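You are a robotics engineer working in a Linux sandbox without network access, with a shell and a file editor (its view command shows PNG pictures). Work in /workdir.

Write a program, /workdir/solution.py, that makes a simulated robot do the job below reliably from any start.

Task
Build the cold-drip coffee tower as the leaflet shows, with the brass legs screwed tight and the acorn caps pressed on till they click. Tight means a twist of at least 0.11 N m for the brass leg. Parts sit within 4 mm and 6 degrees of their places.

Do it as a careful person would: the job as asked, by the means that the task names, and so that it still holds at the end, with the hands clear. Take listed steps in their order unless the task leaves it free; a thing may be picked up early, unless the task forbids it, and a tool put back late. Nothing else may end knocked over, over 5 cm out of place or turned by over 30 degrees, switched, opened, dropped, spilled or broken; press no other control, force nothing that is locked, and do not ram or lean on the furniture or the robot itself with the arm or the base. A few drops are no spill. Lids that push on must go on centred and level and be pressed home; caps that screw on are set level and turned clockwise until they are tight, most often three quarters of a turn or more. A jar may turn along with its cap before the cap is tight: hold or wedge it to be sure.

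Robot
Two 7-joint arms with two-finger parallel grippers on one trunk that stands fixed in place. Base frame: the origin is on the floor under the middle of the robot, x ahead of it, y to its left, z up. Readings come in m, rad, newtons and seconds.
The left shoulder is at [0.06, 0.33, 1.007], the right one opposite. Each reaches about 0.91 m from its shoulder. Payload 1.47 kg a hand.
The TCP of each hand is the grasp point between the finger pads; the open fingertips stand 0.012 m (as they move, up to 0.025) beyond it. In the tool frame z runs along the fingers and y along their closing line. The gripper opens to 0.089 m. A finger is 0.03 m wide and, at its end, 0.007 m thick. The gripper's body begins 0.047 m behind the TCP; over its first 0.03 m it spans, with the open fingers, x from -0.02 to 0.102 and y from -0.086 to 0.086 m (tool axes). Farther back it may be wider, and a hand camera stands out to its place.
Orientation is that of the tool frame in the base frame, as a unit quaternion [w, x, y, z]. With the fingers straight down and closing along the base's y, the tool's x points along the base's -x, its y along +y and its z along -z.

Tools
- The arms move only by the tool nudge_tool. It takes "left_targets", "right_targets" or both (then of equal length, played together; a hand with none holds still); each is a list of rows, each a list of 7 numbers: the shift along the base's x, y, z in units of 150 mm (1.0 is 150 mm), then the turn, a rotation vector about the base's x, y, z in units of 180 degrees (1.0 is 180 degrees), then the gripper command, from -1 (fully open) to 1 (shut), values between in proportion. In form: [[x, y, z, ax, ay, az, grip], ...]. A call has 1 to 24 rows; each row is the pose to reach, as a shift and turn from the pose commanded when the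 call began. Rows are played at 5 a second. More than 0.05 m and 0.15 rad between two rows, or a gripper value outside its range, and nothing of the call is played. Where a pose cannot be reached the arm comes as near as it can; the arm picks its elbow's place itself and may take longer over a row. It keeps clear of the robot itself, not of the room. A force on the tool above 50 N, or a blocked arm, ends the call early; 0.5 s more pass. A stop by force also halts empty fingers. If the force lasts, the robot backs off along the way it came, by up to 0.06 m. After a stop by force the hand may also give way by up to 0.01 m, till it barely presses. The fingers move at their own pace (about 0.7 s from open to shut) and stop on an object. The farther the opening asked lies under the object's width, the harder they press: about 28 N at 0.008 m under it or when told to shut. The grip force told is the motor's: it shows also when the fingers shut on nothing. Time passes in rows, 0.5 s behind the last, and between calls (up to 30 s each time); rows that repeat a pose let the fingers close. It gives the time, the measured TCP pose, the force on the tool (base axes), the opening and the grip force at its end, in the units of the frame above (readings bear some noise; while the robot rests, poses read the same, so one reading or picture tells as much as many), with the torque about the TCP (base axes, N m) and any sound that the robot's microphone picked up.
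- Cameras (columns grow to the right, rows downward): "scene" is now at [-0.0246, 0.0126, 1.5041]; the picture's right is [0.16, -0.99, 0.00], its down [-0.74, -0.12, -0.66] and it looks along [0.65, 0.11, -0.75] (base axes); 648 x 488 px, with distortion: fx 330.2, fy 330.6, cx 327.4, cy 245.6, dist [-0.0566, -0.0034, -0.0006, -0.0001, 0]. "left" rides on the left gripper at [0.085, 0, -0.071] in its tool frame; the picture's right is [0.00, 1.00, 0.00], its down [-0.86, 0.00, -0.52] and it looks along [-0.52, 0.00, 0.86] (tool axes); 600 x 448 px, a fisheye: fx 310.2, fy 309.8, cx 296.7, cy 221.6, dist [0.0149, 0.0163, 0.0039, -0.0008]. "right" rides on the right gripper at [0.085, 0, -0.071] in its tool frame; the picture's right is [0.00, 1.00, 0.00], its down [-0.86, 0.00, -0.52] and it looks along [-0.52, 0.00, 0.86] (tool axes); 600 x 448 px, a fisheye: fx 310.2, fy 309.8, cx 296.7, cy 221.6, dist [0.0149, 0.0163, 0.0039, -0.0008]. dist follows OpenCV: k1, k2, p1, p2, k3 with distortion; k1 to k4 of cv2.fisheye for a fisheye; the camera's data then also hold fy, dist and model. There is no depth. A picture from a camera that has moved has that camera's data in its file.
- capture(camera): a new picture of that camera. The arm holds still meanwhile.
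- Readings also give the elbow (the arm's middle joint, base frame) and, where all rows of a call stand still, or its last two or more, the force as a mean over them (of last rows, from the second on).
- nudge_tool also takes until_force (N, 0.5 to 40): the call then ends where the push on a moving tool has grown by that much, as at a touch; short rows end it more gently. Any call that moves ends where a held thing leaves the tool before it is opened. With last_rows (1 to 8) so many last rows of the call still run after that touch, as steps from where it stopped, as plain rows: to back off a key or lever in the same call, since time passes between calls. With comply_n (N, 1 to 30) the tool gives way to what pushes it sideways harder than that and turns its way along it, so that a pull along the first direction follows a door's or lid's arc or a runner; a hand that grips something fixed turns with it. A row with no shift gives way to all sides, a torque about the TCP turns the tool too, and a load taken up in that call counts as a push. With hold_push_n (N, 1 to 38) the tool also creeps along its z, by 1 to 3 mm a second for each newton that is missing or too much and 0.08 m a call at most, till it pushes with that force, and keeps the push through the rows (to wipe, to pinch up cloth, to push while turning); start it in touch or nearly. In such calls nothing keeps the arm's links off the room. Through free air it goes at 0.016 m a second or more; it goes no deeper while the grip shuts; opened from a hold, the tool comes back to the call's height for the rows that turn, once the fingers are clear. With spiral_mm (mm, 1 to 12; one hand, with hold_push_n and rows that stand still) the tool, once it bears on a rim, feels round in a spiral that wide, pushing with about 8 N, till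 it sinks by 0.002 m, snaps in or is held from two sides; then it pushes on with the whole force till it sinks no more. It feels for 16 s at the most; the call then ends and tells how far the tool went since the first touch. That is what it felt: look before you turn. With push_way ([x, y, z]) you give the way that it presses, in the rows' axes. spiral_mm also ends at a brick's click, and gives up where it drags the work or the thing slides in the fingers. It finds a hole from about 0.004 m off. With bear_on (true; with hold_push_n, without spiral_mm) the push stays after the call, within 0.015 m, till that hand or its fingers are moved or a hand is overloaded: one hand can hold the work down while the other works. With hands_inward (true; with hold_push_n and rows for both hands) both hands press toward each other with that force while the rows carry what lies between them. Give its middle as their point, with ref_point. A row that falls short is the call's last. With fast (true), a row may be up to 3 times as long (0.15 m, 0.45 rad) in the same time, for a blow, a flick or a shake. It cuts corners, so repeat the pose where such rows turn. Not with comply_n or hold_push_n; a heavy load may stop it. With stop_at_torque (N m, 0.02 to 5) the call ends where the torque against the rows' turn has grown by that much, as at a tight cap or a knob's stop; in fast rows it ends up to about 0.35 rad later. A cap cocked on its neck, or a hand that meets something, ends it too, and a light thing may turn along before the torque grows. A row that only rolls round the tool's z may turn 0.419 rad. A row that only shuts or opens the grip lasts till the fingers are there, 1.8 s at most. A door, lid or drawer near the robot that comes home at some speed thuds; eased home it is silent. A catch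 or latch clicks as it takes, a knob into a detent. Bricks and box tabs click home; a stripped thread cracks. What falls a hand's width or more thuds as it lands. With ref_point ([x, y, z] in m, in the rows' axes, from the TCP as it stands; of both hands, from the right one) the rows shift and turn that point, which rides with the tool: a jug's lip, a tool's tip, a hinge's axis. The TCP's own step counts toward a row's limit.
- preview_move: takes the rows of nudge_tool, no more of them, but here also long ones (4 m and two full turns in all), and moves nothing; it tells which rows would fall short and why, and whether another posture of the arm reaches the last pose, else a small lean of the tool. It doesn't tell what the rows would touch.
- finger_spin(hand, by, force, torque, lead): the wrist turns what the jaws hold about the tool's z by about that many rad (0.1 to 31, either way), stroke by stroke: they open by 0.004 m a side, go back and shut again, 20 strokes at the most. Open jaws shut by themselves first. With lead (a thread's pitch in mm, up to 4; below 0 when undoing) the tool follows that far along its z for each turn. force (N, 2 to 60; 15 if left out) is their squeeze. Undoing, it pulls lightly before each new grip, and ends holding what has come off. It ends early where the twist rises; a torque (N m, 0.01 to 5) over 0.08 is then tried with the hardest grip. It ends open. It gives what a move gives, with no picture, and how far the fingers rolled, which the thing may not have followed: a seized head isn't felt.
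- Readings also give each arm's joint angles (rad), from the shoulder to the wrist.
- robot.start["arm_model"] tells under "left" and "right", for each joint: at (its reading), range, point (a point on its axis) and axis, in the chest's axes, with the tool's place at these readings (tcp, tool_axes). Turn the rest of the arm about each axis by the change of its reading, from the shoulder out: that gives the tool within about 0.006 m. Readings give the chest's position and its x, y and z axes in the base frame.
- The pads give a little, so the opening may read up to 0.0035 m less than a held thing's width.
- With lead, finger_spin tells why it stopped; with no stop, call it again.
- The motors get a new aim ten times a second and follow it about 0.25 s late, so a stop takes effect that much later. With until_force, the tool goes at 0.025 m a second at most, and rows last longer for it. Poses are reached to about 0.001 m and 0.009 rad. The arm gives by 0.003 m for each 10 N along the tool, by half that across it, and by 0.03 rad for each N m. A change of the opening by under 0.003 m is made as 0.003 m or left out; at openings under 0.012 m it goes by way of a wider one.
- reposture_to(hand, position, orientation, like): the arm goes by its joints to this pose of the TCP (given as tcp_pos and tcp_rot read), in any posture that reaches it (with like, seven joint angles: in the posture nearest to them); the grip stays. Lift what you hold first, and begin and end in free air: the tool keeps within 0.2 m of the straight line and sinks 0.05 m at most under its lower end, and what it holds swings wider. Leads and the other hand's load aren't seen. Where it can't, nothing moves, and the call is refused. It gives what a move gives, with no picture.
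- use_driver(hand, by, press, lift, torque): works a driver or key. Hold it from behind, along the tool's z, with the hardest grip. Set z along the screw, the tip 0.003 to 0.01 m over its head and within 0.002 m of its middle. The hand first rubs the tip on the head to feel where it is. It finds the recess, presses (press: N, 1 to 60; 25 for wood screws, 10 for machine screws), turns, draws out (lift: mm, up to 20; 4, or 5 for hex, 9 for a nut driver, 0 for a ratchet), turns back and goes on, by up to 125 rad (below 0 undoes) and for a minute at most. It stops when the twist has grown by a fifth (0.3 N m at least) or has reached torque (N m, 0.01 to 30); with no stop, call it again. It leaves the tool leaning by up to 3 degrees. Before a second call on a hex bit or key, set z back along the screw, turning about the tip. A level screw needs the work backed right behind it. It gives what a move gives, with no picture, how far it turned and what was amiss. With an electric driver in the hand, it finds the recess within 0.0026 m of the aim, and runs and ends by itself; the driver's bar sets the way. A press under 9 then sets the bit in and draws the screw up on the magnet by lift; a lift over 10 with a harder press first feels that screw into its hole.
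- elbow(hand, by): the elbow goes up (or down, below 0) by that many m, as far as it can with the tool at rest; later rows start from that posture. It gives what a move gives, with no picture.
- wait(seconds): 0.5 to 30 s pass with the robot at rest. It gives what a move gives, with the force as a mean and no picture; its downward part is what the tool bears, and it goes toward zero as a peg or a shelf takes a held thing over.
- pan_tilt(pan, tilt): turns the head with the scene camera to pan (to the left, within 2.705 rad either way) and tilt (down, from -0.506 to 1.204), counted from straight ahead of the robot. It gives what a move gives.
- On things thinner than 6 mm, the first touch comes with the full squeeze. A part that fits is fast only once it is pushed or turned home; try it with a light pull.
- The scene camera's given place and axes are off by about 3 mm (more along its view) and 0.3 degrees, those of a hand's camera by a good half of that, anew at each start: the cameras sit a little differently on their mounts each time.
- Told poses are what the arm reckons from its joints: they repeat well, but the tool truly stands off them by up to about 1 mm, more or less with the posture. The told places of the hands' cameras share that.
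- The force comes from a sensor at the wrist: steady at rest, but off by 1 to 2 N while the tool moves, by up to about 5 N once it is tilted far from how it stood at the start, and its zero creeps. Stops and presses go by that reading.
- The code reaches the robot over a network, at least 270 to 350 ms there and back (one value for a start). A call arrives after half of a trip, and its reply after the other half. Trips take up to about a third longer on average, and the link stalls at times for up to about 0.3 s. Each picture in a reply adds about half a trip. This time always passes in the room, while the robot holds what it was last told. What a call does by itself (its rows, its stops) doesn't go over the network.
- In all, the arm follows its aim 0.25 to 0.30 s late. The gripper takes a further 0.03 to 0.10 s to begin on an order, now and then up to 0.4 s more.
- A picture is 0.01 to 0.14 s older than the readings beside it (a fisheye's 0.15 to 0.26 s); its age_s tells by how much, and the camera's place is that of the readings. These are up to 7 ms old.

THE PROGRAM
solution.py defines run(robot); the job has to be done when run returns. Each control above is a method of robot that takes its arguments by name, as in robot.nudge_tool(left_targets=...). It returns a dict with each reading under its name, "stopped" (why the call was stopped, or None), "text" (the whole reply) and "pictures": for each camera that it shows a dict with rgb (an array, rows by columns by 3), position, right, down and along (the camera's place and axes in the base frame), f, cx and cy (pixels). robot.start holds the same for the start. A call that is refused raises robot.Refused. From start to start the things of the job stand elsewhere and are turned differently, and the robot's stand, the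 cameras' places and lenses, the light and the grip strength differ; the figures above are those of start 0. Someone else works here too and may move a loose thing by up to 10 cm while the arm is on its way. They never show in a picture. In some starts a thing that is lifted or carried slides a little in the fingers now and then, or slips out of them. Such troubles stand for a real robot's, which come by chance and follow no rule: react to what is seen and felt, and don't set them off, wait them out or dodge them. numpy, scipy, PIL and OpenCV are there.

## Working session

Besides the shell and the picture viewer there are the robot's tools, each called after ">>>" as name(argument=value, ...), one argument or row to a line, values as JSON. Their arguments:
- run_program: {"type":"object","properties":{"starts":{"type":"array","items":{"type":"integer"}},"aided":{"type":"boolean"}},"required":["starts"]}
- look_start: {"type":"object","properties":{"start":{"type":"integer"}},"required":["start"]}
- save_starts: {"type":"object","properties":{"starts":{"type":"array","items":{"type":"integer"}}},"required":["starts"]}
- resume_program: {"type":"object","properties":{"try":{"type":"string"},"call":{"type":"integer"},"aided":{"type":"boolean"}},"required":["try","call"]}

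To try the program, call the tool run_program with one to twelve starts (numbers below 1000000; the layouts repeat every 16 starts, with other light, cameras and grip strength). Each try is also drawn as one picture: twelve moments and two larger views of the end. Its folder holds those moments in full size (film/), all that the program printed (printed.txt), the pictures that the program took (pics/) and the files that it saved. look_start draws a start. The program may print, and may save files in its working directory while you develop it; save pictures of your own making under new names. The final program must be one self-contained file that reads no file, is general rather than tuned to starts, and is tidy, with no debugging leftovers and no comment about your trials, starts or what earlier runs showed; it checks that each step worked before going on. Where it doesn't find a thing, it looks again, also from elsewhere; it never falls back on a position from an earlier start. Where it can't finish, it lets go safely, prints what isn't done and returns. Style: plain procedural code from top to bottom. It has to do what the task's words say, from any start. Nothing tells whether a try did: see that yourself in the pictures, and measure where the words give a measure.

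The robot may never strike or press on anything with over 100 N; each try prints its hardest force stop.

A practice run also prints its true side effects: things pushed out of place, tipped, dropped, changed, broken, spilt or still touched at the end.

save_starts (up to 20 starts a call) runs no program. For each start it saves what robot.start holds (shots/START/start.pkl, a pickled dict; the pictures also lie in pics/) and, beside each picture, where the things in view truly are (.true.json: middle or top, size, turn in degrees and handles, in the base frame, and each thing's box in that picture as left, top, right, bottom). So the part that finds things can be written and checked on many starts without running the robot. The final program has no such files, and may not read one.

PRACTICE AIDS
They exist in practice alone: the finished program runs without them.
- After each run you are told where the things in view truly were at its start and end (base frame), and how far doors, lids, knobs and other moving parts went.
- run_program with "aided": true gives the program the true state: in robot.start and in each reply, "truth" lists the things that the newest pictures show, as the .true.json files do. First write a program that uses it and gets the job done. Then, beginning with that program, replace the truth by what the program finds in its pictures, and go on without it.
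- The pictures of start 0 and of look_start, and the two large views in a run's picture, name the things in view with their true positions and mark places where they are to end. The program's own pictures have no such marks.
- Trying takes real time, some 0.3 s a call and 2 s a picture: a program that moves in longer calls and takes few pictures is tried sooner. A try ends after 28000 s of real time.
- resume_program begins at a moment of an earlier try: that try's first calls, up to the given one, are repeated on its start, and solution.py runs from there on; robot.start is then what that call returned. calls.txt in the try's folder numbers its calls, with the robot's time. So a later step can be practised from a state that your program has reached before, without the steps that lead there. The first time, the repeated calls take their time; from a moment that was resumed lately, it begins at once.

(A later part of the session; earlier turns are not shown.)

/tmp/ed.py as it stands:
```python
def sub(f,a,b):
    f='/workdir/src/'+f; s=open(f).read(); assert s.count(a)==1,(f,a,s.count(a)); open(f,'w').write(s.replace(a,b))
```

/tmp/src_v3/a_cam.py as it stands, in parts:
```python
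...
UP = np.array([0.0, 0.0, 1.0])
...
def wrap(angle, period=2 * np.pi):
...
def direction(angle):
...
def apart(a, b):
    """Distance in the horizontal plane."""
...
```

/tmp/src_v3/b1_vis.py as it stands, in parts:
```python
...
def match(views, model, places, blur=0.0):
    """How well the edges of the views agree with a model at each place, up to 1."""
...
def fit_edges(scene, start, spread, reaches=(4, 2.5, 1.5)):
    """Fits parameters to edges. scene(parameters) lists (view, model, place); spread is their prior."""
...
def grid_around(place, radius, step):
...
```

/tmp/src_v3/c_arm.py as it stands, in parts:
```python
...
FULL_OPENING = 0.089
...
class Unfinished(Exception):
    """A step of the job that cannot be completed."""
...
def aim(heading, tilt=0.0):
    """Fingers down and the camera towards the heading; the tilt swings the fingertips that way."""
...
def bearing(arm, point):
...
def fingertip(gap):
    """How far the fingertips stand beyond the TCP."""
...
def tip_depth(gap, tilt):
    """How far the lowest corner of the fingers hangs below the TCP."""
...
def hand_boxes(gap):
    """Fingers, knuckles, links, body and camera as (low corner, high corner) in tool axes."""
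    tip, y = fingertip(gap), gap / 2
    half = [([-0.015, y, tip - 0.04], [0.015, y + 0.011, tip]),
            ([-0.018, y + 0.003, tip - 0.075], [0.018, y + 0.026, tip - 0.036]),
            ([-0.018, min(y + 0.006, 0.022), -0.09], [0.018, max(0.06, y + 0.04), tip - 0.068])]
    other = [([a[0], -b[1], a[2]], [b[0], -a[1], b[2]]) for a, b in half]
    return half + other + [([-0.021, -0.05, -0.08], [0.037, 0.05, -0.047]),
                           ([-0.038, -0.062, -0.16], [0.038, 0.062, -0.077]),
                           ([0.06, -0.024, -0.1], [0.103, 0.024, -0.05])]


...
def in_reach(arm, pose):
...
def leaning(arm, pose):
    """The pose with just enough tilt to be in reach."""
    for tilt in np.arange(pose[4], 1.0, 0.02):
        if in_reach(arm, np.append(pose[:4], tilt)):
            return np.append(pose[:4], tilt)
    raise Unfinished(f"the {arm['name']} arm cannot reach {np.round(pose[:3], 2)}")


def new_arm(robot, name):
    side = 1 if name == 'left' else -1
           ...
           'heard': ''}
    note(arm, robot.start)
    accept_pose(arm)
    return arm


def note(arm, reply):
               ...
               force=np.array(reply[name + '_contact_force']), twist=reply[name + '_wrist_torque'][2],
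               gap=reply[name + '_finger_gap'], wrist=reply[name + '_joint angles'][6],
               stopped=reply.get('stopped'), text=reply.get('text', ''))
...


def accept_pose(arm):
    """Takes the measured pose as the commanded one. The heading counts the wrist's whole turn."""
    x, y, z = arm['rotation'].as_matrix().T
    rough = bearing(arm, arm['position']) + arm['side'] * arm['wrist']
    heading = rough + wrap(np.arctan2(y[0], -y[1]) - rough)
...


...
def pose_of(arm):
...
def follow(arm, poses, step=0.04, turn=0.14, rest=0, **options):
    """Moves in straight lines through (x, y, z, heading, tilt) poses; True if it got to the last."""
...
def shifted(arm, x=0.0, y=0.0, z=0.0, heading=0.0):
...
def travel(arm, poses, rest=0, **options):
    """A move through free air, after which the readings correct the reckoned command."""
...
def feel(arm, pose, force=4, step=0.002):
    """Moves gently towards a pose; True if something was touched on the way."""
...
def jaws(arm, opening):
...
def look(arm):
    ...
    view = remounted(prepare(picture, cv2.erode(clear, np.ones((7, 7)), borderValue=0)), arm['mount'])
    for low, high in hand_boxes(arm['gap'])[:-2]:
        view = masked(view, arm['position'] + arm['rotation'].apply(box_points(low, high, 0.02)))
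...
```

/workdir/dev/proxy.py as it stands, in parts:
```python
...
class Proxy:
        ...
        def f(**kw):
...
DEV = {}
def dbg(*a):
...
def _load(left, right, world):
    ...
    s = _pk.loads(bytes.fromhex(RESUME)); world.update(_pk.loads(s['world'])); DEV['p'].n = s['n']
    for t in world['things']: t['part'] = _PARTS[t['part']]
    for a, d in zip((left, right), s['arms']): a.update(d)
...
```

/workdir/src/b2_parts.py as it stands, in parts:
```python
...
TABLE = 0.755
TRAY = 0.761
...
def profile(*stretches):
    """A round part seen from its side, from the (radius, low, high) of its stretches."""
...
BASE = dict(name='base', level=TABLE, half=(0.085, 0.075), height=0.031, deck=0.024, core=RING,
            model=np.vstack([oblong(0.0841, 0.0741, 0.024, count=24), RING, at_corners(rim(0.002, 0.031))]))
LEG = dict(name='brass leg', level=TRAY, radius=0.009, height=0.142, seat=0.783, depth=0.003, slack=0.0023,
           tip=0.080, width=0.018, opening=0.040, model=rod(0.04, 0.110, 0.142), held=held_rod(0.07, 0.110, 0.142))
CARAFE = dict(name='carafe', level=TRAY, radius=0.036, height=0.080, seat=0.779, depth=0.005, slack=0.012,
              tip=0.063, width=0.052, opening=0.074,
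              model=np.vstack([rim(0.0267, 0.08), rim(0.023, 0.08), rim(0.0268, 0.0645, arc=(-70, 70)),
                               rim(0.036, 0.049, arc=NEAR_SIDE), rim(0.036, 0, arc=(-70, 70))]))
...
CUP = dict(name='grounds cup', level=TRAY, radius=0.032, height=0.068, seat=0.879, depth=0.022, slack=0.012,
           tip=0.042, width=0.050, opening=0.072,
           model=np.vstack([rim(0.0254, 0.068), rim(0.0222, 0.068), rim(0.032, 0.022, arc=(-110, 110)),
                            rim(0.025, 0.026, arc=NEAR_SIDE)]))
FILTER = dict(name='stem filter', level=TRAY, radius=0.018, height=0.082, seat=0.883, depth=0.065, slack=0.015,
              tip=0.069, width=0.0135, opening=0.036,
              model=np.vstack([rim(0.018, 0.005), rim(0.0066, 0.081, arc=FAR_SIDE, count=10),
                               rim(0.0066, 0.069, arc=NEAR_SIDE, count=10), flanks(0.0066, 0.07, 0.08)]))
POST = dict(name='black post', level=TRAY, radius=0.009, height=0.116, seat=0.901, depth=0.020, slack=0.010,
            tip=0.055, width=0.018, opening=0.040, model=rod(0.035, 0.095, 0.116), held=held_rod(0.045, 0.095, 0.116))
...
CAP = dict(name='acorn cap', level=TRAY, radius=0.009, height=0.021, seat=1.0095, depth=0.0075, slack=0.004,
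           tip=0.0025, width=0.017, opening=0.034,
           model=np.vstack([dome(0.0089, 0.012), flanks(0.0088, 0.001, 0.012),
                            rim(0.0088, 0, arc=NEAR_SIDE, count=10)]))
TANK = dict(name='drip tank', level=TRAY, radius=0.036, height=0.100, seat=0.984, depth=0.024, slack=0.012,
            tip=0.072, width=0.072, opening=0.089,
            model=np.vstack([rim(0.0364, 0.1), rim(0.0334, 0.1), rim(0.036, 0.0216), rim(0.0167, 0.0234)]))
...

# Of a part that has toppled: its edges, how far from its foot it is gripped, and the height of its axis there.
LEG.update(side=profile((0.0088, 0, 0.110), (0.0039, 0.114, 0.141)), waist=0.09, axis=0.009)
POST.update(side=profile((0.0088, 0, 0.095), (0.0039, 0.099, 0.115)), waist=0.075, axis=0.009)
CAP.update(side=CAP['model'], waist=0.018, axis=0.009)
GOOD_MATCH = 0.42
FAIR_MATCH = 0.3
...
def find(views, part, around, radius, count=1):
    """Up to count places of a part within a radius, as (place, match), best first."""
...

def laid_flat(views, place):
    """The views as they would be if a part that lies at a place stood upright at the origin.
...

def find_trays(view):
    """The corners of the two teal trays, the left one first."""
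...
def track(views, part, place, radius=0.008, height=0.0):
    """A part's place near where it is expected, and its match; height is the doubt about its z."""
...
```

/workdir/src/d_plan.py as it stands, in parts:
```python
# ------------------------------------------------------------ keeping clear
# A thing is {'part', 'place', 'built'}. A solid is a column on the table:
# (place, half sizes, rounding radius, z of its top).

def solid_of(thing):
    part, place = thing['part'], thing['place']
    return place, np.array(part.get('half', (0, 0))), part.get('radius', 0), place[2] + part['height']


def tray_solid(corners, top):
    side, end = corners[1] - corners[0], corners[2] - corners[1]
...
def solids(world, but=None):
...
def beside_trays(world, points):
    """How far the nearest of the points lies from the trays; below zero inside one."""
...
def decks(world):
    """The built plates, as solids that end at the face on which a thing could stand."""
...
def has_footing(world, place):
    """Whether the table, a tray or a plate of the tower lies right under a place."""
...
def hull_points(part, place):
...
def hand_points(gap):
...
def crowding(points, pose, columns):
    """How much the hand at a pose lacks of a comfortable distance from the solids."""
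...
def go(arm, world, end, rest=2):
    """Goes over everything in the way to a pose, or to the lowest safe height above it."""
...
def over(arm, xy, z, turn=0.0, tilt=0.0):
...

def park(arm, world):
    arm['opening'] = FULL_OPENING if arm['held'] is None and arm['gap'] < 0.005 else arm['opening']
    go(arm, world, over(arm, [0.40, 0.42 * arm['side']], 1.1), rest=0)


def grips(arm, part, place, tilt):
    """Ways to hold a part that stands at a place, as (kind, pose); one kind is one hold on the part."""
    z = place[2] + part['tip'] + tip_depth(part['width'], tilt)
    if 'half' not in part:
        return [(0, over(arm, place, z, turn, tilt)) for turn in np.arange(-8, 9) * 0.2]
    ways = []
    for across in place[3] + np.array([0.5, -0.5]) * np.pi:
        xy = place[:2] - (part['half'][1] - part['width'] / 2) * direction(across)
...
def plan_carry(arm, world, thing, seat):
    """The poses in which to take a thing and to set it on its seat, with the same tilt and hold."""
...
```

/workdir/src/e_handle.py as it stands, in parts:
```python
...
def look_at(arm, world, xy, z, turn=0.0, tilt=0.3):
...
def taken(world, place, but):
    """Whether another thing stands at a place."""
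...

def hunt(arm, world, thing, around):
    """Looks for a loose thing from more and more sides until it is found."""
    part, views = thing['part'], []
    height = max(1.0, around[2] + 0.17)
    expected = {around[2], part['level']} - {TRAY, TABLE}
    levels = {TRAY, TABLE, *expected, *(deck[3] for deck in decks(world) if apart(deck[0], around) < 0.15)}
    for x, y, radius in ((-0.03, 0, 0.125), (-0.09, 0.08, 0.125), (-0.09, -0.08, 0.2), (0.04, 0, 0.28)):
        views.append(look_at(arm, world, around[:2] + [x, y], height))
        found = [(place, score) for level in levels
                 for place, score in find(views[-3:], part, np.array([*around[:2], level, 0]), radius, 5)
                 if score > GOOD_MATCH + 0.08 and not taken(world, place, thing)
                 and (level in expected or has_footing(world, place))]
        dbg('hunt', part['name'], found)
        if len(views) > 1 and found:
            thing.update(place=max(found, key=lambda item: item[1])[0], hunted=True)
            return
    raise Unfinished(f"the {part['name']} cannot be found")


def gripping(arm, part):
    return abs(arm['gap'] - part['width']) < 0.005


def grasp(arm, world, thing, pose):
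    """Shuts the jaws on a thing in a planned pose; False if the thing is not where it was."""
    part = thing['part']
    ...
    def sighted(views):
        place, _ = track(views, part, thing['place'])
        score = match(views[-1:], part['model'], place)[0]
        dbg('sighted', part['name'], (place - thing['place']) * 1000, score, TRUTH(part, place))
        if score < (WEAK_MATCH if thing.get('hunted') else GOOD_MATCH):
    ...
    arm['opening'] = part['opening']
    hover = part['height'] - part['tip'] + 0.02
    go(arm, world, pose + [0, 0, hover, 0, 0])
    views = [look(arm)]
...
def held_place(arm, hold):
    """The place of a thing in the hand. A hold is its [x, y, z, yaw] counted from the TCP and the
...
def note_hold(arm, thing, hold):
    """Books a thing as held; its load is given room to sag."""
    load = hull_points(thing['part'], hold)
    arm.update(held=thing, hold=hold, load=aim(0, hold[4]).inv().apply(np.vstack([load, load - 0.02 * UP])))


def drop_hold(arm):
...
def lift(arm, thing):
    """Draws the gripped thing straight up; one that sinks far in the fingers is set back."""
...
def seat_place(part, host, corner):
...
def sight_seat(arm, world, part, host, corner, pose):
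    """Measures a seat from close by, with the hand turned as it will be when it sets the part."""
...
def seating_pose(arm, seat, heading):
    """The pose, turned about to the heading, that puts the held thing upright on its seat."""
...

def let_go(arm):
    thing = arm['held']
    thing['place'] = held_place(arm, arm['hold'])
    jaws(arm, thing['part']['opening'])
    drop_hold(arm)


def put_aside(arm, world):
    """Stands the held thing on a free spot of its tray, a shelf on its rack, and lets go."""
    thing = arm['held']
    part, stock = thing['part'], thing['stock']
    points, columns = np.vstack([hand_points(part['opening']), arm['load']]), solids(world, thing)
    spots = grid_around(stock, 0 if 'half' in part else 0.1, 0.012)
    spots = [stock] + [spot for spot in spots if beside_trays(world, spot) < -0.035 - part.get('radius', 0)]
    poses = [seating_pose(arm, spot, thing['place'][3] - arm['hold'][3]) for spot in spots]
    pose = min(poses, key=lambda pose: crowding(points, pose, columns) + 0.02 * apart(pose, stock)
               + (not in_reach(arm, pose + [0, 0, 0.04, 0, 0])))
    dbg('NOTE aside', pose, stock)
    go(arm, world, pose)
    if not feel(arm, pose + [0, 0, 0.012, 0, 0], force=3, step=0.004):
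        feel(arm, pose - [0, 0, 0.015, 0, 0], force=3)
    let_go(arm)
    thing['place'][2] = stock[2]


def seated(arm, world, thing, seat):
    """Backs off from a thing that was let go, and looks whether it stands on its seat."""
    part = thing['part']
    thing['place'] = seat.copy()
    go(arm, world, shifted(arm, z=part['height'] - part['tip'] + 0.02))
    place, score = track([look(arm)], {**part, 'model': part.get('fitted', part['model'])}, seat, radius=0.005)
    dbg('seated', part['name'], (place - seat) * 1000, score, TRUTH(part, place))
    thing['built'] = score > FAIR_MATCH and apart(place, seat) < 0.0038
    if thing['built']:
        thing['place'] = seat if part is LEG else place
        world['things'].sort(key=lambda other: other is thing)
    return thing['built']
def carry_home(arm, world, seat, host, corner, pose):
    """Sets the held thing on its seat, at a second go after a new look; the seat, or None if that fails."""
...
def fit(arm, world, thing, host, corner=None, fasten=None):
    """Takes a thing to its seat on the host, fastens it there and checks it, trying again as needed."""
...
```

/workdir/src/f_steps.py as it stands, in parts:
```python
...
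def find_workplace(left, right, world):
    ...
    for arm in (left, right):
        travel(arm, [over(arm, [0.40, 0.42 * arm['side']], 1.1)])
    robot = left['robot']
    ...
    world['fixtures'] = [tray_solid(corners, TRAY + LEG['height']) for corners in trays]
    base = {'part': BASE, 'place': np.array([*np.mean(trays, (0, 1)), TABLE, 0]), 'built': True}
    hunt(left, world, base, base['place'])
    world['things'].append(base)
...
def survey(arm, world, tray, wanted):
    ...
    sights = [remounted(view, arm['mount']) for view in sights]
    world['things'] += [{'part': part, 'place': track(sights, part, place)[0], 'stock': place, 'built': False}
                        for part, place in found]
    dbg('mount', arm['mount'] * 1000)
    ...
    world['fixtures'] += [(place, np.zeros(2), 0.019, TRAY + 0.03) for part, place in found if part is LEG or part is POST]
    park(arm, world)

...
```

```bash
cd /workdir && python3 - <<'E'
exec(open('/tmp/ed.py').read())
sub('b2_parts.py','''# Of a part that has toppled: its edges, how far from its foot it is gripped, and the height of its axis there.
LEG.update(side=profile((0.0088, 0, 0.110), (0.0039, 0.114, 0.141)), waist=0.09, axis=0.009)
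POST.update(side=profile((0.0088, 0, 0.095), (0.0039, 0.099, 0.115)), waist=0.075, axis=0.009)
CAP.update(side=CAP['model'], waist=0.018, axis=0.009)
''','''# Of a part that has toppled, side: its edges; waist: how far from its foot it is gripped; axis: the height
# of its axis there; slope: how far its top points down.
LEG.update(side=profile((0.0088, 0, 0.110), (0.0039, 0.114, 0.141)), waist=0.09, axis=0.009, slope=0)
CARAFE.update(side=profile((0.036, 0, 0.049), (0.0267, 0.0645, 0.08)), waist=0.076, axis=0.036, slope=0)
CUP.update(side=profile((0.0254, 0.026, 0.068), (0.032, 0.022, 0.026)), waist=0.055, axis=0.027, slope=0.15)
FILTER.update(side=profile((0.018, 0, 0.005), (0.002, 0.01, 0.066), (0.0066, 0.069, 0.081)),
              waist=0.078, axis=0.007, slope=0.14)
POST.update(side=profile((0.0088, 0, 0.095), (0.0039, 0.099, 0.115)), waist=0.075, axis=0.009, slope=0)
CAP.update(side=CAP['model'], waist=0.018, axis=0.009, slope=0)
TANK.update(side=profile((0.0362, 0.024, 0.1), (0.0167, 0.008, 0.022)), waist=0.07, axis=0.036, slope=0)

''')
s=open('src/b2_parts.py').read()
a=s.index('def laid_flat'); b=s.index('def find_trays')
s=s[:a]+'''def uprighting(part, place):
    """The turn that would set a lying part upright. The place of such a part is its waist and the way of its top."""
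    return Rotation.from_euler('zy', [-place[3], -np.pi / 2 - part['slope']])


def uprighted(views, part, place):
    """The views as they would be if the part lying at a place stood upright at the origin."""
    turn = uprighting(part, place)
    return [{**view, 'position': turn.apply(view['position'] - place[:3]) + part['waist'] * UP,
             'axes': turn.apply(view['axes'])} for view in views]


def track_lying(views, part, place):
    """A lying part's place near the given one, and its match."""
    place = fit_edges(lambda p: [(view, part['side'], np.zeros(4)) for view in uprighted(views, part, p)], place,
                      (0.005, 0.005, 0.0005, 0.003 / part['height']), (7, 4, 2.5, 1.5))
    return place, float(match(uprighted(views, part, place), part['side'], np.zeros(4))[0])


def find_lying(views, part, around, radius):
    """Likely places of a part that lies on a level within a radius, as (place, match)."""
    found, sparse = [], part['side'][::1 + len(part['side']) // 30]
    shifts = grid_around(np.zeros(4), radius, 0.003)
    for yaw in np.linspace(0, 2 * np.pi, int(24 + 500 * part['height']), endpoint=False):
        place = np.array([*around[:2], around[2] + part['axis'], yaw])
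        places = np.c_[uprighting(part, place).apply(shifts[:, :3]), shifts[:, 3]]
        scores = match(uprighted(views, part, place), sparse, places, blur=1.5)
        found.append((place + shifts[scores.argmax()], scores.max()))
    return [track_lying(views, part, place) for place, _ in sorted(found, key=lambda item: -item[1])[:12]]


'''+s[b:]
open('src/b2_parts.py','w').write(s)

sub('c_arm.py','''    """Fingers, knuckles, links, body and camera as''','''    """Fingers, knuckles, links, body, camera and wrist as''')
sub('c_arm.py','''                           ([-0.038, -0.062, -0.16], [0.038, 0.062, -0.077]),
                           ([0.06, -0.024, -0.1], [0.103, 0.024, -0.05])]''','''                           ([-0.038, -0.062, -0.205], [0.038, 0.062, -0.077]),
                           ([0.06, -0.024, -0.1], [0.103, 0.024, -0.05]),
                           ([-0.12, -0.06, -0.29], [0.045, 0.06, -0.21])]''')
sub('c_arm.py',"hand_boxes(arm['gap'])[:-2]","hand_boxes(arm['gap'])[:-3]")
sub('c_arm.py',"np.arange(pose[4], 1.0, 0.02)","np.arange(pose[4], max(1.0, pose[4] + 0.01), 0.02)")
sub('d_plan.py',"# A thing is {'part', 'place', 'built'}.","# A thing is {'part', 'place', 'built', 'lying'}.")
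sub('d_plan.py','''    part, place = thing['part'], thing['place']
    return place, np.array(part.get''','''    part, place = thing['part'], thing['place']
    if thing.get('lying'):
        middle = place + [*((part['height'] / 2 - part['waist']) * direction(place[3])), 0, 0]
        return middle, np.array([part['height'] / 2, part['radius']]), 0, place[2] + part['radius']
    return place, np.array(part.get''')

s=open('src/e_handle.py').read()
a=s.index('def hunt'); b=s.index('def gripping')
s=s[:a]+'''def hunt(arm, world, thing, around):
    """Looks for a loose thing, standing or toppled, from more and more sides until it is found."""
    part, height = thing['part'], max(1.0, around[2] + 0.17)
    expected = {around[2], part['level']} - {TRAY, TABLE}
    levels = {TRAY, TABLE, *expected, *(deck[3] for deck in decks(world) if apart(deck[0], around) < 0.15)}
    views = [look_at(arm, world, around[:2] - [0.03, 0], height)]
    for x, y, radius in ((-0.09, 0.08, 0.125), (-0.09, -0.08, 0.2), (0.04, 0, 0.28)):
        views.append(look_at(arm, world, around[:2] + [x, y], height))
        found = []
        for level in levels:
            middle = np.array([*around[:2], level, 0])
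            found += [(score, place, False) for place, score in find(views[-3:], part, middle, radius, 5)
                      if (level in expected or has_footing(world, place)) and not taken(world, place, thing)]
            if 'side' in part:
                found += [(score - 0.03, place, True) for place, score in find_lying(views[-3:], part, middle, radius)
                          if has_footing(world, np.array([*place[:2], level]))]
        score, place, lying = max(found, key=lambda item: item[0], default=(0, None, False))
        dbg('hunt', part['name'], score, place, lying, 'other', max([f[0] for f in found if f[2] != lying], default=0))
        if score > GOOD_MATCH + 0.08:
            thing.update(place=place, lying=lying, hunted=True)
            return
    raise Unfinished(f"the {part['name']} cannot be found")


'''+s[b:]
open('src/e_handle.py','w').write(s)
sub('e_handle.py','''        place, _ = track(views, part, thing['place'])
        score = match(views[-1:], part['model'], place)[0]
''','''        if thing.get('lying'):
            place, score = track_lying(views, part, thing['place'])
        else:
            place, _ = track(views, part, thing['place'])
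            score = match(views[-1:], part['model'], place)[0]
''')
sub('e_handle.py','''    hover = part['height'] - part['tip'] + 0.02
    go(arm, world, pose + [0, 0, hover, 0, 0])''','''    hover = 0.02 + (part['radius'] + 0.007 if thing.get('lying') else part['height'] - part['tip'])
    go(arm, world, pose + [0, 0, hover, 0, 0])''')
s=open('src/e_handle.py').read()
a=s.index('def put_aside'); b=s.index('def seated')
s=s[:a]+'''def free_spots(world, thing):
    """Places well inside the trays, round about where a thing was stored."""
    return [spot for spot in grid_around(thing['stock'], 0.2, 0.02)
            if beside_trays(world, spot) < -0.035 - thing['part']['radius']]


def put_down(arm, world, poses):
    """Sets the held thing down by feel in the least crowded of the poses, and lets go."""
    thing = arm['held']
    points, columns = np.vstack([hand_points(thing['part']['opening']), arm['load']]), solids(world, thing)
    pose = min(poses, key=lambda pose: crowding(points, pose, columns) + 0.02 * apart(pose, thing['stock'])
               + (not in_reach(arm, pose + [0, 0, 0.04, 0, 0])))
    dbg('NOTE aside', pose, thing['stock'], crowding(points, pose, columns), len(poses))
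    go(arm, world, pose)
    if not feel(arm, pose + [0, 0, 0.012, 0, 0], force=3, step=0.004):
        feel(arm, pose - [0, 0, 0.015, 0, 0], force=3)
    let_go(arm)
    thing['place'][2] = thing['stock'][2]


def put_aside(arm, world):
    """Stands the held thing on a free spot of a tray, a shelf on its rack."""
    thing = arm['held']
    spots = [thing['stock']] + ([] if 'half' in thing['part'] else free_spots(world, thing))
    put_down(arm, world, [seating_pose(arm, spot, thing['place'][3] - arm['hold'][3]) for spot in spots])


def lying_grip(arm, thing, along, turn, tilt):
    """The pose that grips a lying thing so far from its foot, the camera turned so far from its top."""
    part, place = thing['part'], thing['place']
    xy = place[:2] + (along - part['waist']) * direction(place[3])
    heading = bearing(arm, xy) + wrap(place[3] + turn - bearing(arm, xy))
    z = place[2] - min(0.012, part['axis'] - 0.002) + tip_depth(part['width'], tilt)
    return np.array([*(xy - fingertip(part['width']) * np.sin(tilt) * direction(heading)), z, heading, tilt])


def stand_up(arm, world, thing):
    """Grips a toppled thing by its waist and tips the hand until it stands on a tray.
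    A thing that cannot be gripped that way is only laid somewhere handier."""
    part = thing['part']
    back, forward = (-0.15, 1.15) if part is CAP else (-0.3, 1.27)
    points, columns = hand_points(part['opening']), solids(world, thing)
    ways = [(part['waist'], 0, back)]
    ways += [(part['waist'] * (0.5 if part is CAP else 1), turn, tilt) for turn in (0, np.pi) for tilt in (0, 0.25, 0.5)]

    def cost(way):
        pose = lying_grip(arm, thing, *way)
        awkward = abs(pose[3] - bearing(arm, pose)) > 2.8 or not in_reach(arm, pose + [0, 0, 0.04, 0, 0])
        return crowding(points, pose, columns) + 0.05 * (way is not ways[0]) + 0.02 * way[2] + 10 * awkward

    way = min(ways, key=cost)
    dbg('NOTE lying', way, [round(cost(way), 3) for way in ways])
    if cost(way) > 0.3:
        raise Unfinished(f"the toppled {part['name']} cannot be gripped")
    if not grasp(arm, world, thing, lying_grip(arm, thing, *way)):
        return
    start, upright = pose_of(arm), uprighting(part, thing['place'])
    foot = thing['place'][:3] - upright.inv().apply(part['waist'] * UP)
    hull = foot + upright.inv().apply(hull_points(part, np.zeros(4)))
    arm.update(held=thing, load=arm['rotation'].inv().apply(hull - arm['position']))
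    travel(arm, [leaning(arm, shifted(arm, z=0.04))], step=0.008, rest=1)
    if not gripping(arm, part):
        raise Slipped
    if way is ways[0]:
        turns, tilt = (0, 0.5, -0.5), forward
    else:
        turns, tilt = (0,) if way[1] == 0 else (1.6, -1.6), start[4]
    poses = []
    for spot in free_spots(world, thing):
        for heading in bearing(arm, spot) + np.array(turns):
            load = aim(heading, tilt).apply(arm['load'])
            poses.append(np.array([*(spot[:2] - load[:, :2].mean(0)), TRAY - load[:, 2].min(), heading, tilt]))
    put_down(arm, world, poses)


'''+s[b:]
open('src/e_handle.py','w').write(s)
sub('e_handle.py','''    thing['place'] = held_place(arm, arm['hold'])
    jaws(arm, thing['part']['opening'])
''','''    if thing.get('lying'):
        thing.update(place=np.append(arm['position'] + arm['rotation'].apply(arm['load'].mean(0)), 0), lying=False)
    else:
        thing['place'] = held_place(arm, arm['hold'])
    jaws(arm, thing['part']['opening'])
''')
E
grep -n "def fit(" -A34 src/e_handle.py
```

```text
370:def fit(arm, world, thing, host, corner=None, fasten=None):
371-    """Takes a thing to its seat on the host, fastens it there and checks it, trying again as needed."""
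372-    part, seat = thing['part'], None
373-    for _ in range(7):
374-        take, put = plan_carry(arm, world, thing, seat_place(part, host, corner))
375-        arm['opening'] = part['opening']
376-        if seat is None:
377-            seat = sight_seat(arm, world, part, host, corner, put)
378-        if not grasp(arm, world, thing, take):
379-            hunt(arm, world, thing, thing['place'])
380-            continue
381-        try:
382-            lift(arm, thing)
383-            seat = carry_home(arm, world, seat, host, corner, put)
384-            if seat is None:
385-                put_aside(arm, world)
386-                continue
387-        except Slipped:
388-            dbg('SLIPPED')
389-            jaws(arm, part['opening'])
390-            drop_hold(arm)
391-            hunt(arm, world, thing, np.array([*arm['position'][:2], part['level'], 0]))
392-            continue
393-        if fasten:
394-            fasten(arm, world, thing, seat)
395-        else:
396-            let_go(arm)
397-        thing['clicked'] = 'snap' in arm['heard']
398-        if seated(arm, world, thing, seat):
399-            return
400-        hunt(arm, world, thing, seat)
401-        seat = None
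402-    raise Unfinished(f"the {part['name']} could not be fitted")
```

```bash
cd /workdir && python3 - <<'E'
exec(open('/tmp/ed.py').read())
s=open('src/e_handle.py').read()
a=s.index('def let_go'); b=s.index('def lying_grip')
s=s[:a]+'''def let_go(arm):
    jaws(arm, arm['held']['part']['opening'])
    drop_hold(arm)


def tray_poses(arm, world, turns, tilt):
    """Poses in which the held thing rests well inside a tray, round about where it was stored."""
    poses = []
    for spot in grid_around(arm['held']['stock'], 0.24, 0.02):
        if beside_trays(world, spot) < -0.035 - arm['held']['part']['radius']:
            for heading in bearing(arm, spot) + np.array(turns):
                hull = aim(heading, tilt).apply(arm['hull'])
                poses.append(np.array([*(spot[:2] - hull[:, :2].mean(0)), TRAY - hull[:, 2].min(), heading, tilt]))
    return poses


def put_aside(arm, world, turns=(0, 0.5, -0.5), tilt=None):
    """Sets the held thing down by feel on a free spot of a tray, a shelf on its rack, and lets go."""
    thing = arm['held']
    if 'half' in thing['part']:
        poses = [seating_pose(arm, thing['stock'], thing['place'][3] - arm['hold'][3])]
    else:
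        poses = tray_poses(arm, world, turns, tilt or arm['hold'][4])
    points, columns = np.vstack([hand_points(thing['part']['opening']), arm['hull']]), solids(world, thing)
    pose = min(poses, key=lambda pose: crowding(points, pose, columns) + 0.02 * apart(pose, thing['stock'])
               + (not in_reach(arm, pose + [0, 0, 0.04, 0, 0])))
    dbg('NOTE aside', pose, thing['stock'], crowding(points, pose, columns), len(poses))
    go(arm, world, pose)
    if not feel(arm, pose + [0, 0, 0.012, 0, 0], force=3, step=0.004):
        feel(arm, pose - [0, 0, 0.015, 0, 0], force=3)
    middle = arm['position'] + arm['rotation'].apply(arm['hull'].mean(0))
    thing.update(place=np.array([*middle[:2], *thing['stock'][2:]]), lying=False)
    let_go(arm)


'''+s[b:]
a=s.index("    start, upright = pose_of(arm), uprighting"); b=s.index('def seated')
s=s[:a]+'''    laying = uprighting(part, thing['place']).inv()
    hull = thing['place'][:3] + laying.apply(hull_points(part, np.array([0, 0, -part['waist'], 0])))
    hull = arm['rotation'].inv().apply(hull - arm['position'])
    arm.update(held=thing, hold=np.array([0, 0, 0, 0, way[2]]), hull=hull, load=hull)
    travel(arm, [leaning(arm, shifted(arm, z=0.04))], step=0.008, rest=1)
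    if not gripping(arm, part):
        raise Slipped
    if way is ways[0]:
        put_aside(arm, world, tilt=forward)
    else:
        put_aside(arm, world, turns=(1.6, -1.6) if way[1] else (0,))


'''+s[b:]
a=s.index('def fit(')
s=s[:a]+'''def fit(arm, world, thing, host, corner=None, fasten=None):
    """Takes a thing to its seat on the host, fastens it there and checks it.
    After each mishap the thing is looked for anew, and the work is taken up from there."""
    part, seat = thing['part'], None
    for attempt in range(9):
        if attempt:
            hunt(arm, world, thing)
        arm['opening'] = part['opening']
        try:
            if thing['lying']:
                stand_up(arm, world, thing)
                continue
            take, put = plan_carry(arm, world, thing, seat_place(part, host, corner))
            if seat is None:
                seat = sight_seat(arm, world, part, host, corner, put)
            if not grasp(arm, world, thing, take):
                continue
            lift(arm, thing)
            if DEV['topple'](arm, world, thing): continue
            seat = carry_home(arm, world, seat, host, corner, put)
            if seat is None:
                put_aside(arm, world)
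                continue
        except Slipped:
            dbg('SLIPPED')
            let_go(arm)
            thing.update(place=np.array([*arm['position'][:2], *thing['stock'][2:]]), lying=False)
            continue
        if fasten:
            fasten(arm, world, thing, seat)
        else:
            let_go(arm)
        thing['clicked'] = 'snap' in arm['heard']
        if seated(arm, world, thing, seat):
            return
        seat = None
    raise Unfinished(f"the {part['name']} could not be fitted")
'''
s=s.replace("thing.get('lying')","thing['lying']")
open('src/e_handle.py','w').write(s)
sub('e_handle.py','def hunt(arm, world, thing, around):','def hunt(arm, world, thing):')
sub('e_handle.py','''    part, height = thing['part'], max(1.0, around[2] + 0.17)
    expected = {around[2], part['level']} - {TRAY, TABLE}
''','''    part, around = thing['part'], thing['place']
    height = max(1.0, around[2] + 0.17)
    expected = {TRAY if thing['lying'] else around[2], part['level']} - {TRAY, TABLE}
''')
sub('e_handle.py','''    load = hull_points(thing['part'], hold)
    arm.update(held=thing, hold=hold, load=aim(0, hold[4]).inv().apply(np.vstack([load, load - 0.02 * UP])))
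''','''    hull, to_tool = hull_points(thing['part'], hold), aim(0, hold[4]).inv()
    arm.update(held=thing, hold=hold, hull=to_tool.apply(hull), load=to_tool.apply([*hull, *(hull - 0.02 * UP)]))
''')
sub('d_plan.py',"thing.get('lying')","thing['lying']")
sub('d_plan.py','''def solid_of(thing):''','''def new_thing(part, place):
    return {'part': part, 'place': place, 'stock': place, 'built': part is BASE, 'lying': False}


def solid_of(thing):''')
sub('d_plan.py',"# A thing is {'part', 'place', 'built', 'lying'}. A solid is a column on the table:\n# (place","# A solid is a column on the table: (place")
sub('f_steps.py','''    base = {'part': BASE, 'place': np.array([*np.mean(trays, (0, 1)), TABLE, 0]), 'built': True}
    hunt(left, world, base, base['place'])''','''    base = new_thing(BASE, np.array([*np.mean(trays, (0, 1)), TABLE, 0]))
    hunt(left, world, base)''')
sub('f_steps.py',"hunt(left, world, base, base['place'])","hunt(left, world, base)")
sub('f_steps.py','''[{'part': part, 'place': track(sights, part, place)[0], 'stock': place, 'built': False}
                        for part, place in found]''','''[new_thing(part, track(sights, part, place)[0]) for part, place in found]''')
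E
cat >> dev/proxy.py <<'E'
def _topple(arm, world, thing):
    """Practice only: lays the held part on the tray (or drops it tipped)."""
    todo = DEV.get('TOPPLE', {}).get(thing['part']['name'])
    if not todo: return False
    turn, tilt = todo.pop(0)
    dbg('NOTE topple', turn, tilt)
    put_aside(arm, world, turns=(turn,), tilt=arm['hold'][4] + tilt)
    go(arm, world, shifted(arm, z=0.08)); follow(arm, [pose_of(arm)], rest=6)
    return True
DEV['topple'] = _topple
E
sed -i "s/    for t in world\['things'\]: t\['part'\] = _PARTS\[t\['part'\]\]/    for t in world['things']: t['part'] = _PARTS[t['part']]; t.setdefault('lying', False); t.setdefault('stock', t['place'])/" dev/proxy.py
grep -n "let_go\|held_place" src/*.py; python3 dev/build.py 022_start34 cap1 "
def _first(left, right, world):
    for t in things_of(world, CAP, False): hunt(right, world, t)
    press_caps(left, right, world)
STEPS[10] = _first"; grep -n "=====" runs/022_start34/log.txt | tail -2
```

```text
src/e_handle.py:86:def held_place(arm, hold):
src/e_handle.py:111:        return [({**view, 'position': position, 'axes': level.apply(view['axes'])}, model, held_place(arm, hold))]
src/e_handle.py:124:    scores = match([scene(kept)[0][0]], model, [held_place(arm, hold) for hold in holds], blur=1.0)
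src/e_handle.py:128:        TRUTH(part, held_place(arm, kept), arm['heading']))
src/e_handle.py:259:def let_go(arm):
src/e_handle.py:291:    let_go(arm)
src/e_handle.py:388:            let_go(arm)
src/e_handle.py:394:            let_go(arm)
src/f_steps.py:107:        let_go(arm)
resume at call 691
979:     > ===== cap2 call 667
1013:     > ===== cap1 call 691
```

```bash
cd /workdir && python3 - <<'E'
exec(open('/tmp/ed.py').read())
sub('e_handle.py','''def let_go(arm):
    jaws(arm, arm['held']['part']['opening'])
''','''def let_go(arm, part):
    jaws(arm, part['opening'])
''')
s=open('src/e_handle.py').read()
s=s.replace("lying=False)\n    let_go(arm)","lying=False)\n    let_go(arm, thing['part'])").replace("let_go(arm)\n","let_go(arm, part)\n")
open('src/e_handle.py','w').write(s)
sub('f_steps.py',"let_go(arm)","let_go(arm, LEG)")
E
python3 dev/build.py 022_start34 cap1 "
def _first(left, right, world):
    for t in things_of(world, CAP, False): hunt(right, world, t)
    press_caps(left, right, world)
STEPS[10] = _first"; cat > dev/show.py <<'E'
import sys,re,glob
f=glob.glob(f'/workdir/runs/{sys.argv[1]}*/log.txt')[0]
L=open(f).read().split('\n'); a=int(sys.argv[2]) if len(sys.argv)>2 else 0; b=int(sys.argv[3]) if len(sys.argv)>3 else 10**6
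n=0
for l in L:
    m=re.match(r'\s*(\d+) ',l)
    if m: n=int(m[1])
    if a<=n<=b and ' capture ' not in l:
        l=re.sub(r'^\s*(\d+)\s+\d+\.\d ',r'\1 ',l); l=re.sub(r'Tz\S+ ','',l); l=l.replace("{'until_force': ",'u{').replace('J6,7 ','')
        print(re.sub(r' +',' ',l)[:170])
E
```

```text
resume at call 691
```

>>> resume_program(
  try="022_start34",
  call=705,
  aided=true,
)

```text
start 34: the program ran to its end; ended at 1989 s after 26 calls; force stops 0; side effects: none; picture: runs/025_start34/film.png
truly, at the start (base frame, m): coffee tower base middle [0.702, 0.135, 0.77], turned 109.0 degrees; wide-hole shelf middle [0.552, 0.441, 0.785], turned -83.0 degrees; narrow-hole shelf middle [0.715, 0.462, 0.785], turned -83.0 degrees; black post middle [0.529, -0.04, 0.819], turned -92.0 degrees; black post middle [0.609, -0.042, 0.819], turned -92.0 degrees; black post middle [0.689, -0.044, 0.819], turned -92.0 degrees; black post middle [0.769, -0.047, 0.819], turned -92.0 degrees; cold brew carafe middle [0.528, -0.218, 0.801], turned -92.0 degrees; grounds cup middle [0.638, -0.231, 0.795], turned -92.0 degrees; stem filter middle [0.586, -0.143, 0.802], turned -92.0 degrees; drip tank middle [0.758, -0.222, 0.811], turned -92.0 degrees; drip tank lid middle [0.725, -0.12, 0.777], turned -92.0 degrees; brass leg middle [0.532, 0.301, 0.832], turned -83.0 degrees; brass leg middle [0.611, 0.311, 0.832], turned -83.0 degrees; brass leg middle [0.691, 0.322, 0.832], turned -83.0 degrees; brass leg middle [0.77, 0.332, 0.832], turned -83.0 degrees
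truly, at the end (base frame, m): coffee tower base middle [0.552, 0.121, 0.77], turned 113.0 degrees; wide-hole shelf middle [0.552, 0.121, 0.895], turned 113.0 degrees; narrow-hole shelf middle [0.552, 0.121, 1.002], turned 113.0 degrees; black post middle [0.531, 0.049, 0.959], turned -5.0 degrees; black post middle [0.485, 0.156, 0.959], turned -52.0 degrees; cold brew carafe middle [0.552, 0.122, 0.819], turned 8.0 degrees; grounds cup middle [0.552, 0.122, 0.913], turned -59.0 degrees; stem filter middle [0.551, 0.121, 0.924], turned -67.0 degrees; drip tank middle [0.758, -0.222, 0.811], turned -92.0 degrees; drip tank lid middle [0.725, -0.12, 0.777], turned -92.0 degrees; brass leg middle [0.619, 0.086, 0.85], turned -100.0 degrees; brass leg middle [0.53, 0.049, 0.85], turned -108.0 degrees; brass leg middle [0.573, 0.193, 0.85], turned -90.0 degrees; brass leg middle [0.485, 0.156, 0.85], turned -102.0 degrees; acorn cap middle [0.549, -0.108, 0.77], turned 137.0 degrees; acorn cap middle [0.485, 0.155, 1.019], turned -75.0 degrees
Stopped: the right arm was stopped: out of reach.
Not done:  first, set tank, set lid
```

```bash
cd /workdir && python3 dev/show.py 025 0 735
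```

```text
 > ===== _first call 691
692 r 482.5 -87.0 999.6 F[0.8, -1.4, -1.0] gap33.9 [0.8, -0.1] 
694 r 422.5 -6.7 1000.6 F[0.6, -0.7, -0.7] gap33.9 [0.8, -0.1] 
 > hunt acorn cap 0.7775 [ 0.5298 -0.1321 0.7698 1.3991] True other 0.6505
 > ===== cap1 call 695
 > NOTE lying (0.018, 0, -0.15) [np.float64(0.007), np.float64(0.06), np.float64(0.065), np.float64(0.07), np.float64(0.06), np.float64(0.25), np.float64(0.884)]
696 r 531.0 -128.9 826.1 F[1.5, -1.6, -0.4] gap33.9 [0.9, -0.7] 
 > sighted acorn cap [-0.1 -0.2 -0.5 51.6] 0.8095 
698 r 529.9 -128.7 826.2 F[0.9, -1.9, -0.5] gap33.9 [0.9, -0.8] 
699 r 530.6 -128.2 789.7 F[1.1, -1.4, -0.4] gap33.9 [0.8, -0.7] u{3} 
700 r 530.5 -128.3 789.4 F[1.2, -1.6, -0.5] gap33.9 [0.8, -0.7] 
 > sighted acorn cap [ -0.1 -0.5 -0.7 -10.8] 0.7273 
702 r 530.4 -129.2 789.4 F[1.2, -1.5, -0.5] gap33.9 [0.8, -0.7] 
703 r 530.3 -129.2 789.3 F[1.3, -1.5, -0.7] gap16.8 [0.8, -0.7] 
704 r 530.2 -128.7 830.1 F[1.3, -1.6, -0.9] gap16.8 [0.9, -0.8] 
 > NOTE aside [ 0.5378 -0.1139 0.7897 0.4251 1.15 ] [ 0.5131 -0.0867 0.761 0. ] 0.012 294
705 r 537.6 -114.1 804.6 F[0.9, -0.5, -1.2] gap16.8 [-1.3, -1.1] 
706 r 537.5 -113.9 801.5 F[0.6, -0.3, -1.2] gap16.8 [-1.3, -1.1] u{3} 
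707 r 538.3 -113.7 789.4 F[0.7, 0.1, -0.5] gap16.8 [-1.3, -1.0] u{3} row 9 (right hand): TOUCH 
708 r 538.3 -113.7 789.3 F[0.6, -0.1, -1.1] gap33.9 [-1.3, -1.0] 
709 r 523.0 -106.5 999.7 F[1.0, -1.1, -0.6] gap33.9 [-1.3, -2.4] 
711 r 462.8 -26.4 1000.2 F[0.9, -1.4, -0.7] gap33.9 [-1.3, -2.4] 
 > hunt acorn cap 0.8876 [ 0.5498 -0.1085 0.761 0. ] False other 0.6024
 > plan acorn cap 1.289 take [ 0.5498 -0.1085 0.7885 1.0247 0. ] put [0.5314 0.0488 1.037 0.677 0. ] turns 0.6 0
713 r 477.8 15.1 1050.8 F[1.0, -1.2, -0.4] gap33.9 [-1.7, -2.8] ['right hand out of reach, approached as far as the arm can: row 4 (row 4: joint 6 at its end (1 is at the
 > Unfinished: the right arm was stopped: out of reach
714 l 399.9 420.0 1099.9 F[0.0, -1.5, 0.0] gap75.6 [1.5, 0.1] 
715 l 399.9 420.0 1099.9 F[-0.1, -1.3, 0.1] gap75.6 [1.5, 0.1] 
716 r 477.9 15.0 1050.7 F[0.9, -1.4, -0.5] gap48.7 [-1.7, -2.8] 
717 r 400.1 -420.3 1099.7 F[0.7, -1.7, -0.6] gap48.7 [-1.6, -2.6] 
```

```bash
cd /workdir; for f in runs/02[0-2]*/log.txt; do echo -n "$(echo $f | cut -d/ -f2): "; grep -o "J6,7 \[[^,]*" $f | cut -d[ -f2 | sort -g | head -3 | tr '\n' ' '; echo; done; python3 - <<'E'
exec(open('/tmp/ed.py').read())
sub('c_arm.py',"wrist=reply[name + '_joint angles'][6],","joints=list(reply[name + '_joint angles']),")
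sub('c_arm.py',"arm['side'] * arm['wrist']","arm['side'] * arm['joints'][6]")
sub('d_plan.py','''def park(arm, world):
    arm['opening'] = FULL_OPENING if arm['held'] is None and arm['gap'] < 0.005 else arm['opening']
    go(arm, world, over(arm, [0.40, 0.42 * arm['side']], 1.1), rest=0)
''','''def park(arm, world):
    """Takes the hand out of the way, and there unfolds a wrist that has bent over backwards."""
    pose = over(arm, [0.40, 0.42 * arm['side']], 1.1)
    if arm['joints'][5] < 0:
        go(arm, world, shifted(arm, z=pose[2] - arm['goal'][2]), rest=0)
        go(arm, world, over(arm, pose[:2] + [0.08, 0.03 * arm['side']], pose[2] + 0.05, tilt=arm['tilt']))
        note(arm, arm['robot'].reposture_to(hand=arm['name'], position=pose[:3].tolist(), like=arm['usual joints'],
                                            orientation=np.roll(aim(*pose[3:]).as_quat(), 1).tolist()))
        accept_pose(arm)
    go(arm, world, pose, rest=0)
    arm['usual joints'] = arm['joints']
''')
sub('c_arm.py','''    note(arm, robot.start)
    accept_pose(arm)
''','''    note(arm, robot.start)
    accept_pose(arm)
    arm['usual joints'] = arm['joints']
''')
sub('e_handle.py','''        put_aside(arm, world, tilt=forward)
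''','''        put_aside(arm, world, tilt=forward)
        park(arm, world)
''')
sub('f_steps.py',"travel(arm, [over(arm, [0.40, 0.42 * arm['side']], 1.1)])","park(arm, world)")
E
python3 - <<'E'
import pickle,numpy as np
for s in (0,5,9):
    st=pickle.load(open(f'/workdir/shots/{s}/start.pkl','rb')); print(st['left_joint angles'],st['right_joint angles'])
E
python3 dev/build.py 022_start34 cap1 "
def _first(left, right, world):
    for t in things_of(world, CAP, False): hunt(right, world, t)
    press_caps(left, right, world)
STEPS[10] = _first"
```

```text
020_start17: 0.4 0.5 0.5 
020_start20: 0.5 0.5 0.5 
020_start24: 0.2 0.2 0.2 
020_start29: 0.2 0.2 0.2 
021_start17: 0.7 0.7 0.7 
021_start29: 0.1 0.1 0.1 
022_start33: 0.2 0.2 0.2 
022_start34: 0.2 0.2 0.2 
022_start36: 0.3 0.3 0.3 
022_start40: 0.3 0.3 0.3 
022_start43: 0.5 0.5 0.5 
022_start45: 0.6 0.6 0.6 
[0.682, -0.295, -0.253, 2.08, -0.073, 1.346, -2.686] [1.098, -0.614, -0.431, 2.131, -0.244, 1.58, -2.407]
[1.264, -0.382, -0.747, 2.161, -0.271, 1.276, -2.508] [0.923, -0.175, -0.412, 2.03, -0.073, 1.272, -2.602]
[0.698, -0.222, -0.236, 2.075, -0.054, 1.281, -2.658] [1.346, -0.642, -0.77, 2.138, -0.429, 1.504, -2.426]
resume at call 691
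```

>>> resume_program(
  try="022_start34",
  call=705,
  aided=true,
)

```text
start 34: the program ran to its end; ended at 2197 s after 129 calls; force stops 0; side effects: none; picture: runs/026_start34/film.png
truly, at the start (base frame, m): coffee tower base middle [0.702, 0.135, 0.77], turned 109.0 degrees; wide-hole shelf middle [0.552, 0.441, 0.785], turned -83.0 degrees; narrow-hole shelf middle [0.715, 0.462, 0.785], turned -83.0 degrees; black post middle [0.529, -0.04, 0.819], turned -92.0 degrees; black post middle [0.609, -0.042, 0.819], turned -92.0 degrees; black post middle [0.689, -0.044, 0.819], turned -92.0 degrees; black post middle [0.769, -0.047, 0.819], turned -92.0 degrees; cold brew carafe middle [0.528, -0.218, 0.801], turned -92.0 degrees; grounds cup middle [0.638, -0.231, 0.795], turned -92.0 degrees; stem filter middle [0.586, -0.143, 0.802], turned -92.0 degrees; drip tank middle [0.758, -0.222, 0.811], turned -92.0 degrees; drip tank lid middle [0.725, -0.12, 0.777], turned -92.0 degrees; brass leg middle [0.532, 0.301, 0.832], turned -83.0 degrees; brass leg middle [0.611, 0.311, 0.832], turned -83.0 degrees; brass leg middle [0.691, 0.322, 0.832], turned -83.0 degrees; brass leg middle [0.77, 0.332, 0.832], turned -83.0 degrees
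truly, at the end (base frame, m): coffee tower base middle [0.552, 0.121, 0.77], turned 113.0 degrees; wide-hole shelf middle [0.552, 0.121, 0.895], turned 113.0 degrees; narrow-hole shelf middle [0.553, 0.121, 1.002], turned 113.0 degrees; black post middle [0.531, 0.049, 0.959], turned -5.0 degrees; black post middle [0.485, 0.155, 0.959], turned -52.0 degrees; black post middle [0.574, 0.193, 0.959], turned -78.0 degrees; cold brew carafe middle [0.552, 0.122, 0.819], turned 8.0 degrees; grounds cup middle [0.552, 0.122, 0.913], turned -59.0 degrees; stem filter middle [0.551, 0.121, 0.924], turned -67.0 degrees; drip tank middle [0.553, 0.121, 1.034], turned -59.0 degrees; drip tank lid middle [0.553, 0.12, 1.093], turned -67.0 degrees; brass leg middle [0.619, 0.086, 0.85], turned -100.0 degrees; brass leg middle [0.53, 0.049, 0.85], turned -108.0 degrees; brass leg middle [0.573, 0.193, 0.85], turned -90.0 degrees; brass leg middle [0.485, 0.156, 0.85], turned -102.0 degrees; acorn cap middle [0.531, 0.049, 1.018], turned 117.0 degrees
The tower is built.
```

```bash
cd /workdir && python3 dev/show.py 026 707 722; python3 dev/odd.py 026 | tail -5 | cut -c1-200; python3 dev/press.py 026
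```

```text
707 r 538.2 -113.2 789.1 F[0.2, -0.4, -1.0] gap16.8 [-1.3, -1.0] u{3} row 9 (right hand): TOUCH 
708 r 538.2 -114.4 789.0 F[0.4, -0.4, -0.8] gap33.9 [-1.3, -1.0] 
709 r 538.1 -113.6 1100.8 F[0.8, -0.3, -0.9] gap33.9 [-0.7, -1.4] 
710 r 479.2 -450.9 1149.9 F[1.5, 0.0, -0.3] gap33.9 [-1.2, -1.7] 
711 r 399.5 -420.3 1099.9 F[1.2, -1.5, -0.4] gap33.9 [1.5, 0.0] {'position': [0.4, -0.42, 1.1], 'like': [0.113, 0.358, 0.4, 2.033, -0.195, 0.789, -0.265], 'orientation': 
712 r 399.9 -420.0 1099.8 F[1.1, -1.3, -0.5] gap33.9 [1.5, -0.0] 
713 r 524.1 -105.8 999.8 F[1.2, -0.9, -0.4] gap33.9 [0.8, -0.0] 
715 r 464.0 -25.8 999.7 F[0.9, -1.2, -0.5] gap33.9 [0.8, -0.1] 
 > hunt acorn cap 0.8953 [ 0.5517 -0.1077 0.761 0. ] False other 0.6276
 > plan acorn cap 1.289 take [ 0.5517 -0.1077 0.7885 1.0246 0. ] put [0.5314 0.0488 1.037 0.677 0. ] turns 0.6 0
717 r 501.6 80.3 1108.2 F[1.3, -1.8, -0.6] gap33.9 [1.7, 0.2] 
 > tower narrow-hole shelf [0.2 0. 0. 2.7] 0.507 TRUE-est -0.3 -0.2 z0.0 tilt 0 yaw -0.8
719 r 512.2 33.3 1068.4 F[1.4, -1.6, -0.7] gap33.9 [1.5, 0.1] 
 > pin [-1.1 -0.5] 0.6036
721 r 551.6 -107.9 826.8 F[1.3, -1.7, -0.7] gap33.9 [0.8, -0.4] 
 > sighted acorn cap [-0.3 0.5 0. 0. ] 0.843 TRUE-est -0.4 -0.7 z0.0 tilt 0
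cap1  > NOTE lying (0.018, 0, -0.15) [np.float64(0.006), np.float64(0.059), np.float64(0.064), np.float64(0.069), np.float64(0.059), np.float64(0.256), np.float64(0.819)]
cap1  > NOTE aside [ 0.5379 -0.1139 0.7896 0.4251 1.15 ] [ 0.5131 -0.0867 0.761 0. ] 0.012 294
cap1  > hunt acorn cap 0.8953 [ 0.5517 -0.1077 0.761 0. ] False other 0.6276
set_tank  > hold drip tank [ 0.1 -0.2 0.9 0. -6.7] 0.7291 [ 0.2 -0.2 1.4 0. -7.3] 0.7252 TRUE-est 2.0 0.5 z-3.3 tilt 3
set_lid  > hold lid [-0. -0.2 0.1 0. -1.8] 0.6548 [ -0.4 -0.2 -0. 0. -14.8] 0.6583 TRUE-est 1.0 0.3 z-2.0 tilt 3
start34 l r529 z1052.8 5:0.1 8:0.3 12:0.4 17:0.5 20:0.5 25:0.7 28:1.5*
start34 l r609 z1052.7 4:0.1 8:0.2 12:0.3 17:0.4 19:1.3*
start34 l r461 z1052.7 6:0.2 10:0.0 14:0.1 19:0.3 22:1.4*
start34 l r548 z1052.7 4:0.1 8:0.2 12:0.3 18:0.4 21:0.5 26:1.4*
```

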